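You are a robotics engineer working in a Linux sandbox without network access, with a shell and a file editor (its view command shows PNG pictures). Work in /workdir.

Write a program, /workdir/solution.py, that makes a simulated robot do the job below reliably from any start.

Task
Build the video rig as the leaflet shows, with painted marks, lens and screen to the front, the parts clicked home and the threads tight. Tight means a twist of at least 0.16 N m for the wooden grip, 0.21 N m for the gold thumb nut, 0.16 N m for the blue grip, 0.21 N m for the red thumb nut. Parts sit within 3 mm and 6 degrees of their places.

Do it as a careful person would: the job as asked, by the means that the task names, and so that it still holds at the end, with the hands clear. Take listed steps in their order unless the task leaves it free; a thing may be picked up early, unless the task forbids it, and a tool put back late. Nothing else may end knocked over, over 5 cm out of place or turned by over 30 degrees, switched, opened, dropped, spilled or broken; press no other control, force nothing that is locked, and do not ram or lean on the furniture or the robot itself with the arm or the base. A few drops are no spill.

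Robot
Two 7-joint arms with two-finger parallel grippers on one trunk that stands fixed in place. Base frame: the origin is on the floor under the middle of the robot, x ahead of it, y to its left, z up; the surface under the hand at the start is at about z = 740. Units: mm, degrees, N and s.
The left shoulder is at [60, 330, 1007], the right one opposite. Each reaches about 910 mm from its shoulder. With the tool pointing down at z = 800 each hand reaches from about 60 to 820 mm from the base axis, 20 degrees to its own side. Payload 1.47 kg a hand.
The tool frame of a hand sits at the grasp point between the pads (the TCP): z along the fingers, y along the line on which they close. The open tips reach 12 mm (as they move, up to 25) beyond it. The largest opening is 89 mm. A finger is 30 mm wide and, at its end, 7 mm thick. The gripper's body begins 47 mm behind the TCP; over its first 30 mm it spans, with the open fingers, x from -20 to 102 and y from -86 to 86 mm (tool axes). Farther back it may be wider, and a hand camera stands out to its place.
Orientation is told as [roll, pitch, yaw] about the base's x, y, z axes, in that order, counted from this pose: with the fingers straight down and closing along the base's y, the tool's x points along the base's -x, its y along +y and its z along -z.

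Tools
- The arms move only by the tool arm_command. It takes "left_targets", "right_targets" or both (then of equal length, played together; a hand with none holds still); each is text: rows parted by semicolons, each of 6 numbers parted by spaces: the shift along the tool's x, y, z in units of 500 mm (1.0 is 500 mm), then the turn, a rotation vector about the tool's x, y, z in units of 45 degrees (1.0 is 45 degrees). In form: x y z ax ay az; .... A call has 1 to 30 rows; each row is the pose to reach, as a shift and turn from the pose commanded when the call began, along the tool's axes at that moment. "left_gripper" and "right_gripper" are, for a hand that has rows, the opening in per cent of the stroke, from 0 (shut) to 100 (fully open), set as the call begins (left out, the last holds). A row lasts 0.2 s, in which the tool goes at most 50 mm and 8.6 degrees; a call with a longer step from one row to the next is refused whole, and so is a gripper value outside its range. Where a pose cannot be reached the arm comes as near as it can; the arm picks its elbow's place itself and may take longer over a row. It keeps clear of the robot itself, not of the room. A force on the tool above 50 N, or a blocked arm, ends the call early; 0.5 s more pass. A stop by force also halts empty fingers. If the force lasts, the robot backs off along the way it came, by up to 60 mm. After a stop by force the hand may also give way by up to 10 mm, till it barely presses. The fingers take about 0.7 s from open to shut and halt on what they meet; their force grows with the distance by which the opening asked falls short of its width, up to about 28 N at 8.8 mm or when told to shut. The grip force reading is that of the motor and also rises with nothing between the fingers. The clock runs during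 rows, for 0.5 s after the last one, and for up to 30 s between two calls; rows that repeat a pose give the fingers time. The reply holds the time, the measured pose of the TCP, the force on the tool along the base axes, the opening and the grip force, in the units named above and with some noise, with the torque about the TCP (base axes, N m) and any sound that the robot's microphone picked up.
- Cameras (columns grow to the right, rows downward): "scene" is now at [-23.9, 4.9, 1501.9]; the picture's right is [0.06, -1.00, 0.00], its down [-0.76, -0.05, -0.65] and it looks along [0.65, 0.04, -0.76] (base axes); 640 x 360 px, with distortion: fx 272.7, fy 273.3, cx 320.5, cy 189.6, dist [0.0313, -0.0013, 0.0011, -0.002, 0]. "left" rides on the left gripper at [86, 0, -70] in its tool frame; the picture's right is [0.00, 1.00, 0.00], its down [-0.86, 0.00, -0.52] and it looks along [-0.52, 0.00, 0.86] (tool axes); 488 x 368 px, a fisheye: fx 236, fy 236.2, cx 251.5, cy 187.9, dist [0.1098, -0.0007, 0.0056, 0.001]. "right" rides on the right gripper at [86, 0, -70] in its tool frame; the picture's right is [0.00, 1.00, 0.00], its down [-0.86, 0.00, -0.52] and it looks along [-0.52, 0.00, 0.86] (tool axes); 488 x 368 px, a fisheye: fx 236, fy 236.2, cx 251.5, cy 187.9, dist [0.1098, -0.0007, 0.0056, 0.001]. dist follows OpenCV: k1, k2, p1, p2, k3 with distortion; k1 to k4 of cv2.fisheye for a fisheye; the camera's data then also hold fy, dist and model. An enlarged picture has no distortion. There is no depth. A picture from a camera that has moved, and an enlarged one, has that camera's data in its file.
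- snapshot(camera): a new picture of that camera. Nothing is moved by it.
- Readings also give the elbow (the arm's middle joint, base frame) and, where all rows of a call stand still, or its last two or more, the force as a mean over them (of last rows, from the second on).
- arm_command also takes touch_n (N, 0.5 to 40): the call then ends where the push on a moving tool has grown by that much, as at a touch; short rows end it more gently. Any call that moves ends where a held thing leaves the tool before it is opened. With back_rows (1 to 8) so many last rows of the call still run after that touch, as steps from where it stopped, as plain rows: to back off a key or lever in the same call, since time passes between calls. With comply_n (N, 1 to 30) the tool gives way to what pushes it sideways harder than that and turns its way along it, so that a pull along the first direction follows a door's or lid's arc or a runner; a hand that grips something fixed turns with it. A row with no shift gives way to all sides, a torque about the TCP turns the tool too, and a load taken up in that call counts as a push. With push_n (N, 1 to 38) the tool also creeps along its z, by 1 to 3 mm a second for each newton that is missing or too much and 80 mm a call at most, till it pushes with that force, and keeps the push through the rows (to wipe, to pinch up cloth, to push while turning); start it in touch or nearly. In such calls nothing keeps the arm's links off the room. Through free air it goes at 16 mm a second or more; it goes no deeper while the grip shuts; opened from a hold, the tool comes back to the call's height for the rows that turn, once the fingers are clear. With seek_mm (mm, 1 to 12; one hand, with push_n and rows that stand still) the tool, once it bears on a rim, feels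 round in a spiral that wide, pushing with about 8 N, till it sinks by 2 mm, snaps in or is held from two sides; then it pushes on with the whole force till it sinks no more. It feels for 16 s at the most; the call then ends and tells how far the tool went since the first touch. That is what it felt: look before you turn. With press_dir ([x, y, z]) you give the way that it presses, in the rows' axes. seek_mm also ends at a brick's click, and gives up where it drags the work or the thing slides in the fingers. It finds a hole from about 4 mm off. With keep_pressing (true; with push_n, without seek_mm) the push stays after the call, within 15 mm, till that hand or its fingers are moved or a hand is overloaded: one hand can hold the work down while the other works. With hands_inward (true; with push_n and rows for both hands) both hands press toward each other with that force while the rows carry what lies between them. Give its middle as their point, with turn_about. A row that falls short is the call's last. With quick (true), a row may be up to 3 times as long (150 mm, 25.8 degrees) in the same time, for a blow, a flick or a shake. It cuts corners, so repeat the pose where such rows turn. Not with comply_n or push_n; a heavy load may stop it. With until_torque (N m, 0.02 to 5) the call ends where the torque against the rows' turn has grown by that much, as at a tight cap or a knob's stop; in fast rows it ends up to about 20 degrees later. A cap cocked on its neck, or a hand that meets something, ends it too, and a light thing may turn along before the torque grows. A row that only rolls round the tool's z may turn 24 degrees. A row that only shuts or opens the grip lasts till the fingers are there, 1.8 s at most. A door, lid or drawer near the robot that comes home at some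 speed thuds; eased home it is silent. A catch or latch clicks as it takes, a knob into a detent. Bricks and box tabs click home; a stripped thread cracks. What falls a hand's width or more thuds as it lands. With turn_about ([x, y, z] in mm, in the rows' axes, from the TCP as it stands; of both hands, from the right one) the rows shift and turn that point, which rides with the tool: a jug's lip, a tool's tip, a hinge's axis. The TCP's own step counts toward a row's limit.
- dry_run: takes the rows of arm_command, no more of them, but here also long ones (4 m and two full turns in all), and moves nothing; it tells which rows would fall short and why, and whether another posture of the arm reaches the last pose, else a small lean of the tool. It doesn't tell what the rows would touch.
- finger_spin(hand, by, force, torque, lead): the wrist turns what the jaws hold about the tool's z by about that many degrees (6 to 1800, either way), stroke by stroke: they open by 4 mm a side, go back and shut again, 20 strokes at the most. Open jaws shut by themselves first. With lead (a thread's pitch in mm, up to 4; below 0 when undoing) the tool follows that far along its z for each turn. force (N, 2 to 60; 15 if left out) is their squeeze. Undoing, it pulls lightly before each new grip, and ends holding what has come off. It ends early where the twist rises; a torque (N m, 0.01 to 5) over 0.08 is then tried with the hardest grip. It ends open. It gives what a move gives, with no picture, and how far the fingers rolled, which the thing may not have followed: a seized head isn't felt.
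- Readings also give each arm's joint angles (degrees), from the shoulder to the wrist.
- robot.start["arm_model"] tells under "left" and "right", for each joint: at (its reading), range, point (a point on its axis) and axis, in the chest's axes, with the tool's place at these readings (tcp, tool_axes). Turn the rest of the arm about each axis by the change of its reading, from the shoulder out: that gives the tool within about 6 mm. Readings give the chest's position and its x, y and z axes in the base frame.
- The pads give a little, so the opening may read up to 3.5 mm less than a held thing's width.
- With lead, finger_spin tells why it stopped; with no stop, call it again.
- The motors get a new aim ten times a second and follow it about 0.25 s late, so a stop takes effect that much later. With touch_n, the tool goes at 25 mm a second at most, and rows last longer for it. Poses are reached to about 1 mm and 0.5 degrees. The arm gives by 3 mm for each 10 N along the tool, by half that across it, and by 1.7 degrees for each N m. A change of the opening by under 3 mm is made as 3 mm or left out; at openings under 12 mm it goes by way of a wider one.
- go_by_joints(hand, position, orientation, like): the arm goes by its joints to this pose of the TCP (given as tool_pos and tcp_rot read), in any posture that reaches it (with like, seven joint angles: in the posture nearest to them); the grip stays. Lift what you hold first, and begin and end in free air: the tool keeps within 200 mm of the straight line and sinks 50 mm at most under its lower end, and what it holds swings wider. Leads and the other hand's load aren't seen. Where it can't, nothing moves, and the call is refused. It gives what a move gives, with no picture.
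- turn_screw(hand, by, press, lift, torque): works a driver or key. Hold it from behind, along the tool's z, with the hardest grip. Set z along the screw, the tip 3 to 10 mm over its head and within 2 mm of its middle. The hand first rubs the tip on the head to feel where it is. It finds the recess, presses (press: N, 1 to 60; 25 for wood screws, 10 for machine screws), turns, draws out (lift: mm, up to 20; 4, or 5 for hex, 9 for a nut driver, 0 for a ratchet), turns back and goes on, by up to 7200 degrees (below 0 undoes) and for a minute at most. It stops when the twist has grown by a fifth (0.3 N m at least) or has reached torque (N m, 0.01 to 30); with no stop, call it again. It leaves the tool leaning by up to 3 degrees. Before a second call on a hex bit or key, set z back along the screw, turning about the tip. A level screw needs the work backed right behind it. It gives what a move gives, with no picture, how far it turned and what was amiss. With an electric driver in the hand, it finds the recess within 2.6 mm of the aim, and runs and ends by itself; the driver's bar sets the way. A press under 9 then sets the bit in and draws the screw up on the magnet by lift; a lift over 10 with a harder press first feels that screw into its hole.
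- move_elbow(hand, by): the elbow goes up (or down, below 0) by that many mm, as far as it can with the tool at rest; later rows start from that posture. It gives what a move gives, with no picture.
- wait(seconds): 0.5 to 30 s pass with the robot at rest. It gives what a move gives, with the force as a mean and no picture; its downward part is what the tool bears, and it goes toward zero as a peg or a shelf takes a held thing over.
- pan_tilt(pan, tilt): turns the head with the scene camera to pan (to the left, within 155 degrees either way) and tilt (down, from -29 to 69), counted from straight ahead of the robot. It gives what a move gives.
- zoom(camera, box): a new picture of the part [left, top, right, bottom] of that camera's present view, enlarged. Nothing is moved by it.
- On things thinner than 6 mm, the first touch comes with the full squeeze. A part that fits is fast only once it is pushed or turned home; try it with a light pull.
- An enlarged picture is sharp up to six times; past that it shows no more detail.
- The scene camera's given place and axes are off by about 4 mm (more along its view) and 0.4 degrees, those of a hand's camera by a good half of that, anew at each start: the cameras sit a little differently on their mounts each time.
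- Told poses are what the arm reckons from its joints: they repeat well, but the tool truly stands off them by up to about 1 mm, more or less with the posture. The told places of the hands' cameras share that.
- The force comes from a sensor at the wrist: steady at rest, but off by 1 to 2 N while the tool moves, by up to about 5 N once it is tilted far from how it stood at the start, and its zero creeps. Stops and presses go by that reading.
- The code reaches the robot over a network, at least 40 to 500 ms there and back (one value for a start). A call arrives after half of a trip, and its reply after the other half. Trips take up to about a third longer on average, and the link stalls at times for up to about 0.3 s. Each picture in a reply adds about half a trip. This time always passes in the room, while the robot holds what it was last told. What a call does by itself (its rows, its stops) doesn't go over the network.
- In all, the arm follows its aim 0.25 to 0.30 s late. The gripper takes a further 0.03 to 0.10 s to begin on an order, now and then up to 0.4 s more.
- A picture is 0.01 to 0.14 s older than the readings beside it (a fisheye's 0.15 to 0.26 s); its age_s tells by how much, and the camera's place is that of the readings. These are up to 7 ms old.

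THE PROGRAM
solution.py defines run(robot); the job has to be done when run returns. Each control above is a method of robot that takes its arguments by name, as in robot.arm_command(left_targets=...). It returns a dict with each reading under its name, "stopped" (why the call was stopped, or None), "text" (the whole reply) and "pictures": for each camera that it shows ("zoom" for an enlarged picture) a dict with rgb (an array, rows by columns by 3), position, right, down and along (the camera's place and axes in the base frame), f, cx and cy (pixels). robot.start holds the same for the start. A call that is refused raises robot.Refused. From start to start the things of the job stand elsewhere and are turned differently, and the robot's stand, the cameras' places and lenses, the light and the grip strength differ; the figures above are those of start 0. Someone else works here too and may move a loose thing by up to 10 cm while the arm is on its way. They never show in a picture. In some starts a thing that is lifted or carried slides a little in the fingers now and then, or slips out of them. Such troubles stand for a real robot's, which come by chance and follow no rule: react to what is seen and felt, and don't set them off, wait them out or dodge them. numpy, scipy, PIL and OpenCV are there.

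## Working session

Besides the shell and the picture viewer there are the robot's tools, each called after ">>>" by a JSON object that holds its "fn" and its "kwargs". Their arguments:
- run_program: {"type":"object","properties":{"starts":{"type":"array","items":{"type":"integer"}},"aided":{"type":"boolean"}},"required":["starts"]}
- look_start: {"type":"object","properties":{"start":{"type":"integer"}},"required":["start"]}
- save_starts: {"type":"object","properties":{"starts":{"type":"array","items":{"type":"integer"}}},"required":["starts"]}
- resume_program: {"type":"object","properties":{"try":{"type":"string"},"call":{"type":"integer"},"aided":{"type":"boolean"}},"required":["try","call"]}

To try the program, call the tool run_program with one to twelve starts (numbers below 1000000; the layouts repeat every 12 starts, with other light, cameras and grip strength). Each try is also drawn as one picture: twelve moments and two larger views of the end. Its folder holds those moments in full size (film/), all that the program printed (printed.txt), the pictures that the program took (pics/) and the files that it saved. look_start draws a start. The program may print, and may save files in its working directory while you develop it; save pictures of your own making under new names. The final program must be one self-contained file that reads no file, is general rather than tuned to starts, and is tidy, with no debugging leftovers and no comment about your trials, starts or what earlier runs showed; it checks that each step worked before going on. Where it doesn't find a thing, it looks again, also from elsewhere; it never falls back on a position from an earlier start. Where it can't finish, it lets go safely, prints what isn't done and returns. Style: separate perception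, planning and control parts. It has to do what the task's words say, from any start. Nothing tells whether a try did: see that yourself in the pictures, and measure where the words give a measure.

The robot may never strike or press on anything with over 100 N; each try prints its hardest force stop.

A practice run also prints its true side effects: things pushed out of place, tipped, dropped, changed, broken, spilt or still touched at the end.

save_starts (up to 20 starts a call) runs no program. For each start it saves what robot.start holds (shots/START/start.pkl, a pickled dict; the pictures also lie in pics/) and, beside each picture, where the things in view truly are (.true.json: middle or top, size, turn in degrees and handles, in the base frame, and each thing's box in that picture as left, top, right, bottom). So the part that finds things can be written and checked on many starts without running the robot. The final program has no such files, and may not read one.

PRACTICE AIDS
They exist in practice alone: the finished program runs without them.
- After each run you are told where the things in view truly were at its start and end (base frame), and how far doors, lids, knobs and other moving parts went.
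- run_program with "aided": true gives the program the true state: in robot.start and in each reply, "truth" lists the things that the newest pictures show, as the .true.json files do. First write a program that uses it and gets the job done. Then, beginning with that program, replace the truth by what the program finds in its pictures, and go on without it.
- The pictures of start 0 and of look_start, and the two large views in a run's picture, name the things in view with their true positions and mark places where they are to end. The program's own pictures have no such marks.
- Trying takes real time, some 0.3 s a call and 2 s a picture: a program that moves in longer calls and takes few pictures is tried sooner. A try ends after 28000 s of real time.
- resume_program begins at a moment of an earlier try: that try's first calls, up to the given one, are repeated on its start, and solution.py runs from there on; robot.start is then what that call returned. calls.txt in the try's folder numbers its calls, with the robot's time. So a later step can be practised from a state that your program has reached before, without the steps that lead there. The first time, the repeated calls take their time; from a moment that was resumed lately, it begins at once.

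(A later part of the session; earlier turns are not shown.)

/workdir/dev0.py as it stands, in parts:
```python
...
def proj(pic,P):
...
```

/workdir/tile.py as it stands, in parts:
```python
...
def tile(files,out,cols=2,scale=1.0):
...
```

View /workdir/v/a.png

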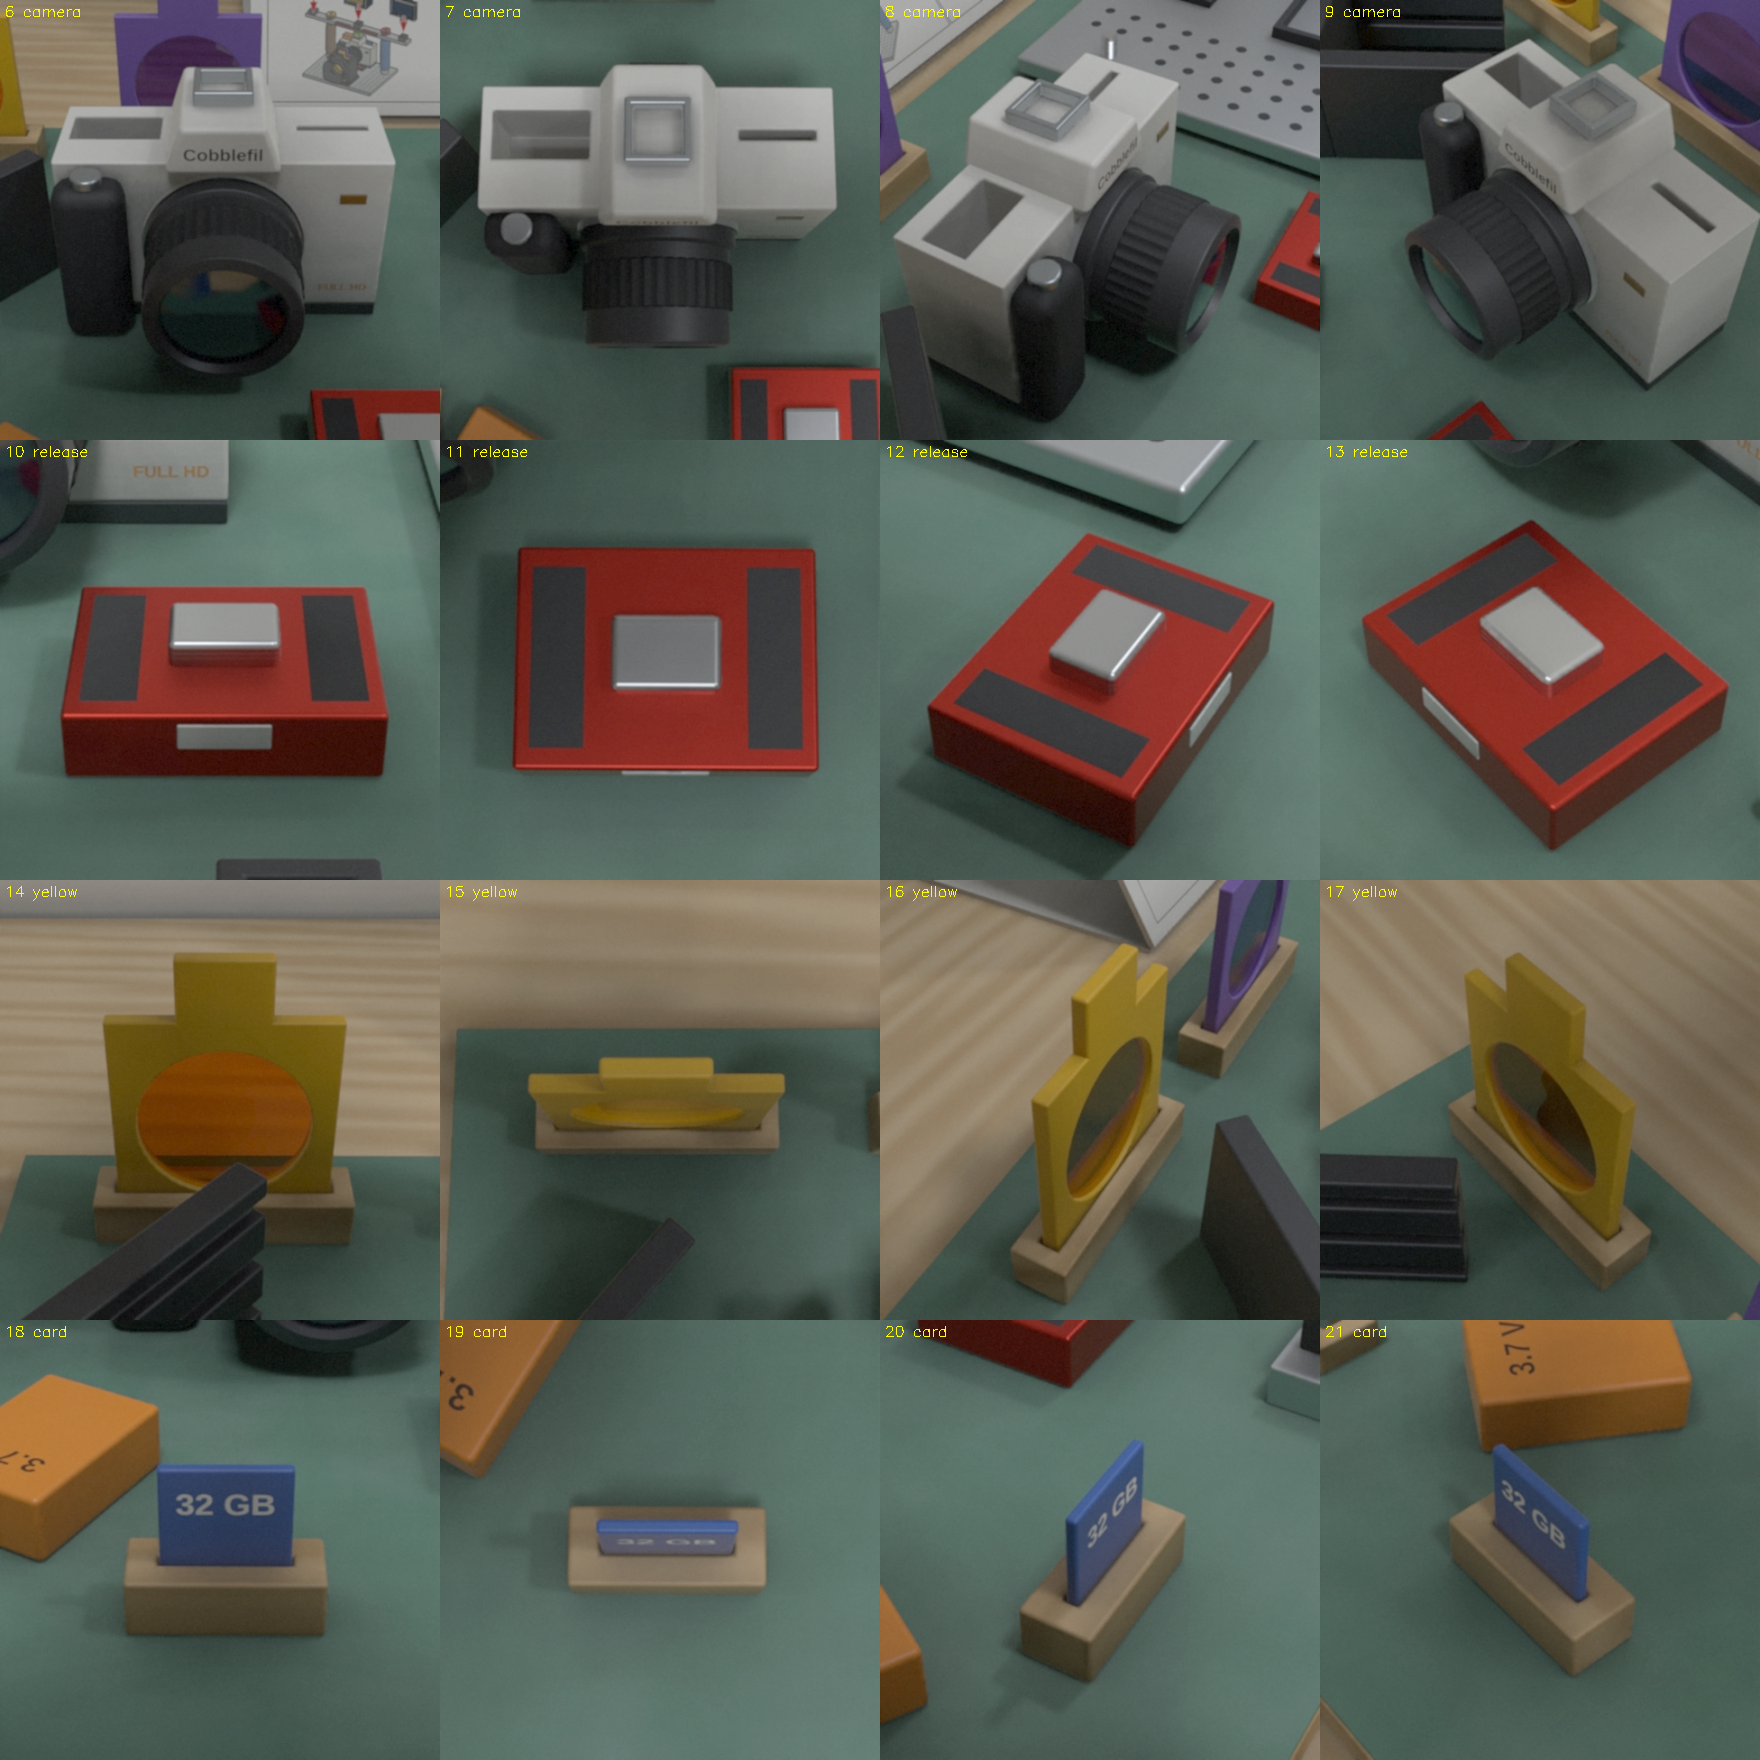

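View /workdir/v/b.png

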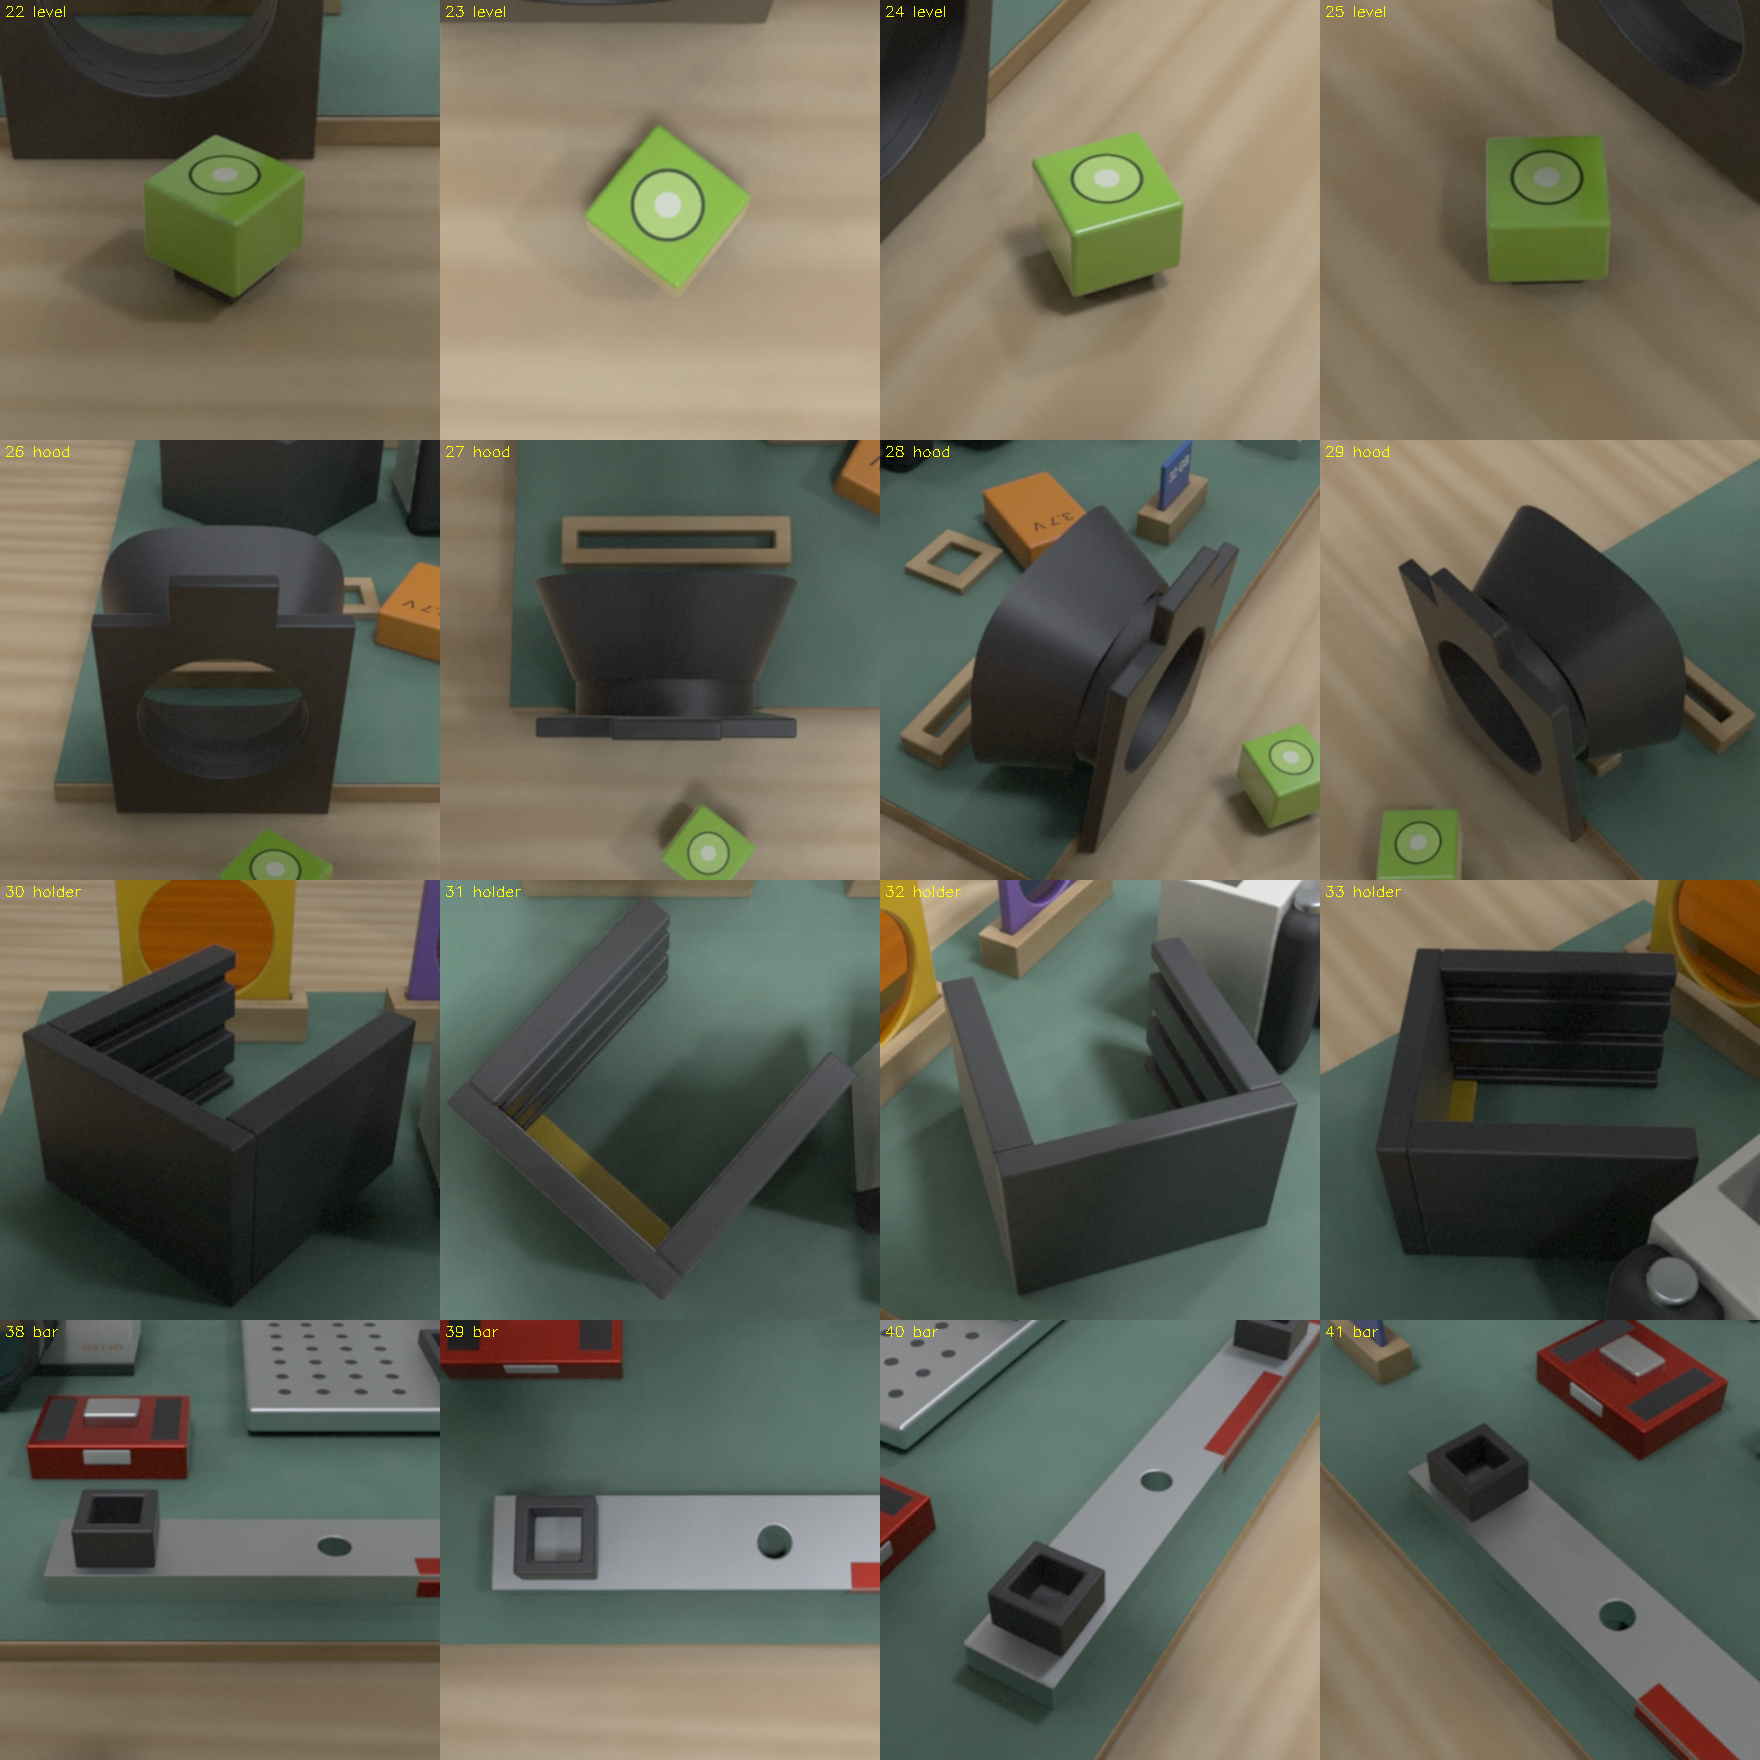

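View /workdir/v/c.png

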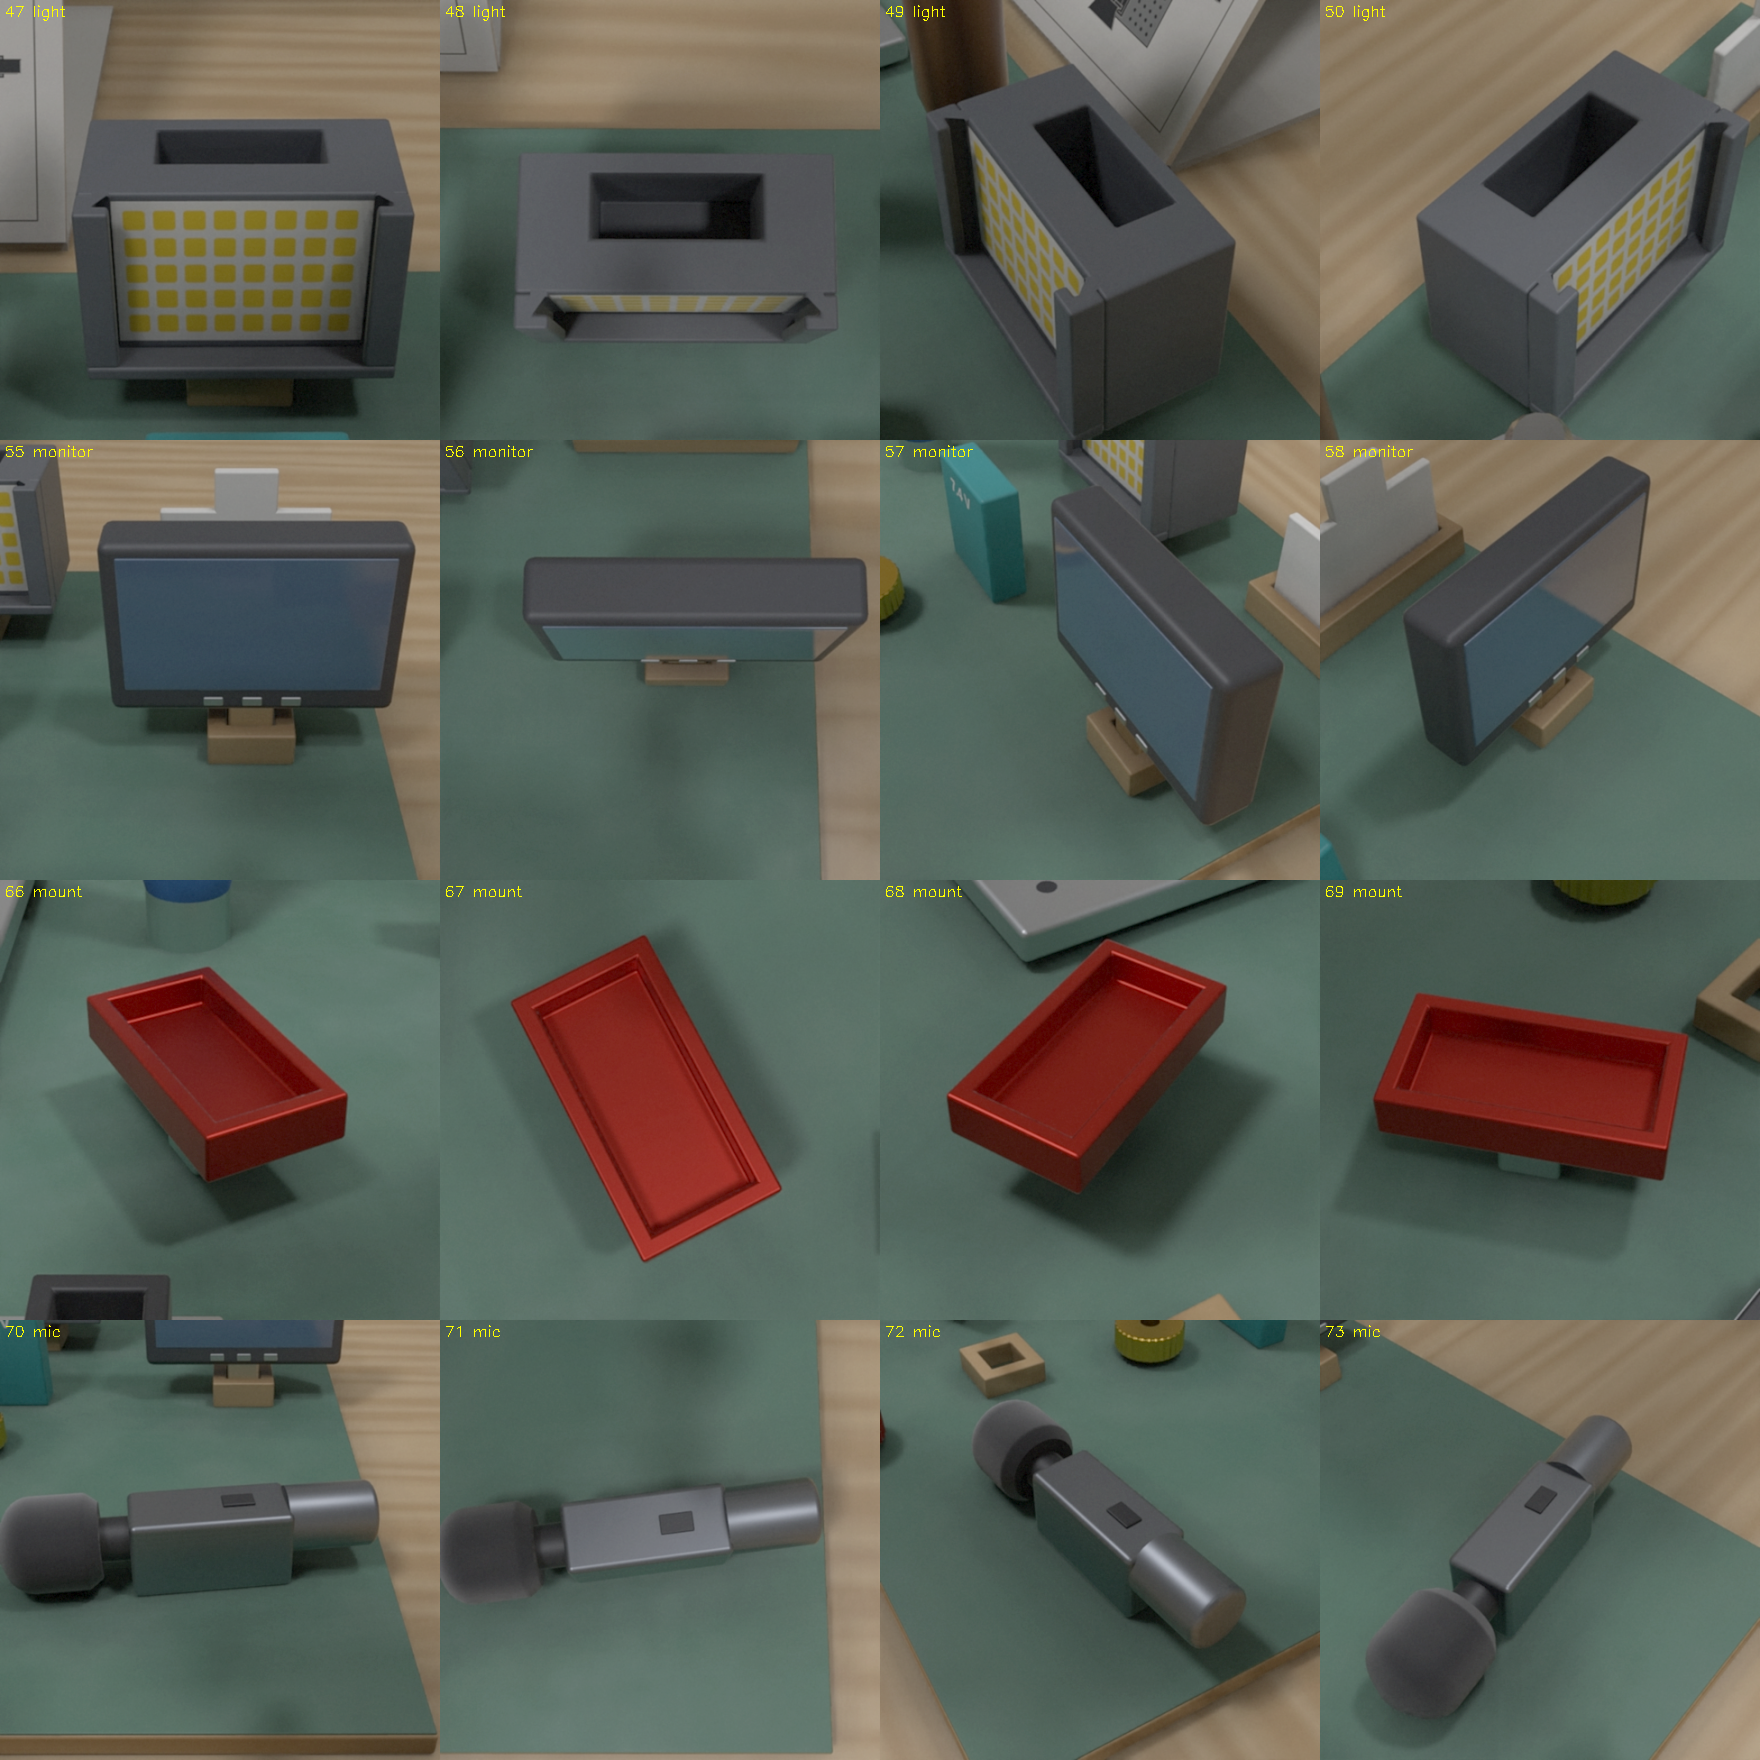

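```bash
cd /workdir; cat > dcal.py <<'E'
import pickle,numpy as np,cv2,sys
from dev0 import proj
from scipy.optimize import least_squares
from scipy.spatial.transform import Rotation as Rot
np.set_printoptions(precision=2,suppress=True,linewidth=160)
def C(p):return Rot.from_matrix(np.c_[p['right'],p['down'],p['along']]).as_matrix()
def fix(p,x):
    R=C(p);Q=R@Rot.from_rotvec(np.radians(x[3:6])).as_matrix()
    return dict(p,position=p['position']+R@x[:3],right=Q[:,0],down=Q[:,1],along=Q[:,2])
def back(p,u,z):
    d=np.c_[(u[:,0]-p['cx'])/p['f'],(u[:,1]-p['cy'])/p['f'],np.ones(len(u))]@C(p).T
    return p['position']+d*((z-p['position'][2])/d[:,2])[:,None]
def blobs(p):
    g=cv2.GaussianBlur(p['rgb'].mean(2).astype(np.float32),(0,0),.7);bg=cv2.morphologyEx(g,cv2.MORPH_CLOSE,np.ones((19,19)));r=1-g/bg
    n,l,st,c=cv2.connectedComponentsWithStats((r>.25).astype(np.uint8));out=[]
    for i in range(1,n):
        x,y,w,h,a=st[i]
        if 20<a<200 and max(w,h)<18 and a>.6*w*h and x>2 and y>2 and x+w<g.shape[1]-3 and y+h<g.shape[0]-3:
            m=np.clip(r[y-2:y+h+2,x-2:x+w+2]-.1,0,1);Y,X=np.mgrid[y-2:y+h+2,x-2:x+w+2];out.append([(m*X).sum()/m.sum(),(m*Y).sum()/m.sum()])
    return np.array(out)
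if __name__=='__main__':
    S=pickle.load(open('runs/006_start5/shots.pkl','rb'));B=[p for p in S if p['tag']=='base']
    p=B[5];P=back(p,blobs(p),760)[:,:2]-[695,30];P=P[(abs(P)<[85,120]).all(1)];print(np.sort(P[:,0]).round(1));print(np.sort(P[:,1]).round(1))
    import sheet
    xs=np.arange(795,595,-.2);ys=np.arange(165,-105,-.2);X,Y=np.meshgrid(xs,ys,indexing='ij');u=proj(p,np.c_[X.ravel(),Y.ravel(),np.full(X.size,760)]).astype(np.float32).reshape(X.shape+(2,))
    cv2.imwrite('v/a.png',cv2.resize(cv2.remap(p['rgb'],u[...,0],u[...,1],cv2.INTER_CUBIC),None,fx=.6,fy=.6)[...,::-1])
E
python3 dcal.py
```

```text
[-68.8 -68.8 -53.9 -53.9 -53.8 -53.7 -38.9 -38.9 -38.8 -38.8 -24.  -24.  -24.  -23.9 -23.7 -23.7 -23.7 -23.6  -9.1  -9.   -9.   -9.   -8.8  -8.7  -8.7  -8.6
   5.9   5.9   5.9   5.9   6.3   6.3   6.3   6.4  20.8  20.8  20.9  20.9  21.3  21.3  21.3  21.4  35.8  35.9  36.2  36.3  50.7  50.8  51.2  51.2  65.8  65.8
  66.3  66.3]
[-102.6 -102.6 -102.6 -102.6  -87.7  -87.7  -87.7  -87.6  -72.8  -72.8  -72.8  -72.8  -72.8  -72.7  -72.7  -72.7  -72.7  -57.8  -57.8  -57.8  -57.7  -57.7
  -57.7  -57.7  -57.7  -57.7  -57.7   61.8   61.9   61.9   61.9   61.9   62.    62.    62.    62.    62.1   76.8   76.9   76.9   76.9   77.    77.    77.
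   77.1   77.1   91.9   92.    92.    92.   107.1  107.1  107.1  107.2]
```

View /workdir/v/a.png

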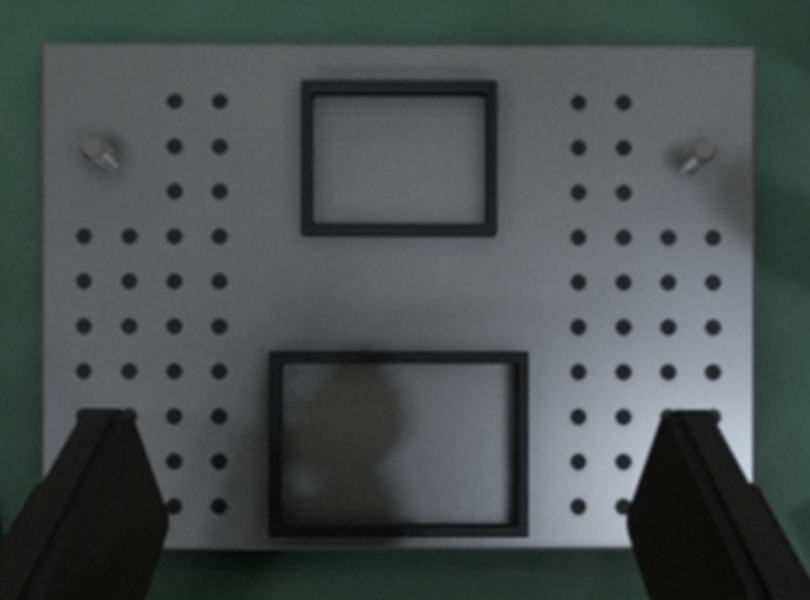

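```bash
cd /workdir; cat >> dcal.py <<'E'
G=np.array([[x,s*y,0] for x in np.arange(-67.5,68,15) for y in(60,75,90,105) for s in(1,-1) if y<80 or x<15])
def calib(B,c0,verbose=True,sig=(2.5,.25)):
    cams=sorted({p['cam'] for p in B});obs=[]
    for p in B:
        u=blobs(p);P=back(p,u,760)-np.r_[c0,760];d=np.linalg.norm(P[:,None]-G,axis=2);j=d.argmin(1);ok=d.min(1)<6.5
        Hm,inl=cv2.findHomography(G[j[ok],:2],u[ok],cv2.RANSAC,.8);inl=inl[:,0]>0;obs.append((u[ok][inl],G[j[ok]][inl]))
    def res(x,split=False):
        R=Rot.from_rotvec([0,0,np.radians(x[3])]).as_matrix();r=[]
        for k,(p,(u,g)) in enumerate(zip(B,obs)):
            i=4+6*cams.index(p['cam']);j=4+6*len(cams)+6*k;r.append((proj(fix(p,x[i:i+6]+x[j:j+6]),g@R.T+x[:3])-u).ravel())
        if split:return r
        n=4+6*len(cams)
        return np.r_[np.concatenate(r)/.2,x[4:n]/np.tile([sig[0]]*3+[sig[1]]*3,len(cams)),x[n:]/np.tile([.3]*3+[.05]*3,len(B))]
    x=least_squares(res,np.r_[c0,760,0,np.zeros(6*len(cams)+6*len(B))]).x
    if verbose:
        print('plate',x[:4]);print(x[4:4+6*len(cams)].reshape(-1,6));print(x[4+6*len(cams):].reshape(-1,6));print([(len(r)//2,round(r.std(),2)) for r in res(x,True)])
    return {c:x[4+6*i:10+6*i] for i,c in enumerate(cams)},x[:4]
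if __name__=='__main__':
    cal,_=calib(B,[695,30]);pickle.dump([fix(p,cal[p['cam']]) for p in S],open('s5.pkl','wb'))
    for h in('left','right'):calib([p for p in B if p['cam']==h],[695,30])
E
sed -i 's/print(np.sort(P\[:,0\]).round(1));print(np.sort(P\[:,1\]).round(1))/pass/' dcal.py; python3 dcal.py
```

```text
plate [692.6   30.38 761.06   0.03]
[[ 0.7   0.5  -1.52  0.05  0.26 -0.14]
 [ 0.71  1.71 -5.28  0.04  0.15  0.03]]
[[-0.13 -0.2  -0.14  0.01 -0.02 -0.  ]
 [-0.42 -0.43 -0.05  0.01 -0.05 -0.01]
 [ 0.39  0.26  0.28 -0.03  0.05  0.  ]
 [-0.22 -0.06 -0.2   0.01 -0.   -0.04]
 [ 0.43  0.04  0.2   0.03  0.04  0.05]
 [-0.04  0.38 -0.11 -0.03 -0.01 -0.01]
 [-0.25  0.51  0.3   0.01 -0.01 -0.  ]
 [ 0.23 -0.41  0.09  0.   -0.01  0.01]
 [-0.57  0.04 -0.09 -0.01  0.    0.01]
 [ 0.67  0.15 -0.01  0.    0.02 -0.02]
 [-0.08 -0.27 -0.36  0.    0.    0.  ]]
[(64, np.float64(0.06)), (64, np.float64(0.06)), (64, np.float64(0.06)), (64, np.float64(0.06)), (64, np.float64(0.06)), (50, np.float64(0.06)), (64, np.float64(0.06)), (64, np.float64(0.06)), (63, np.float64(0.08)), (63, np.float64(0.08)), (50, np.float64(0.06))]
plate [693.32  30.44 760.55   0.05]
[[ 0.67  0.38 -0.82  0.05  0.25 -0.16]]
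[[-0.1   0.1   0.01 -0.   -0.   -0.  ]
 [-0.01 -0.17 -0.05 -0.01 -0.02 -0.  ]
 [ 0.15  0.12  0.29 -0.02  0.03  0.  ]
 [ 0.1  -0.17 -0.12  0.01  0.   -0.04]
 [-0.08  0.12  0.04  0.03  0.    0.05]
 [-0.05  0.   -0.18 -0.   -0.01 -0.01]]
[(64, np.float64(0.06)), (64, np.float64(0.06)), (64, np.float64(0.06)), (64, np.float64(0.06)), (64, np.float64(0.06)), (50, np.float64(0.06))]
plate [691.77  30.17 761.37   0.04]
[[ 0.8   2.01 -5.84  0.04  0.14  0.02]]
[[-0.01 -0.12  0.18  0.05  0.01  0.  ]
 [ 0.04 -0.2   0.01 -0.01 -0.02  0.01]
 [-0.11  0.08 -0.13 -0.01  0.02  0.  ]
 [ 0.07  0.19  0.12 -0.01 -0.02 -0.01]
 [ 0.03  0.08 -0.27 -0.03  0.01 -0.  ]]
[(64, np.float64(0.05)), (64, np.float64(0.06)), (63, np.float64(0.08)), (63, np.float64(0.08)), (50, np.float64(0.06))]
```

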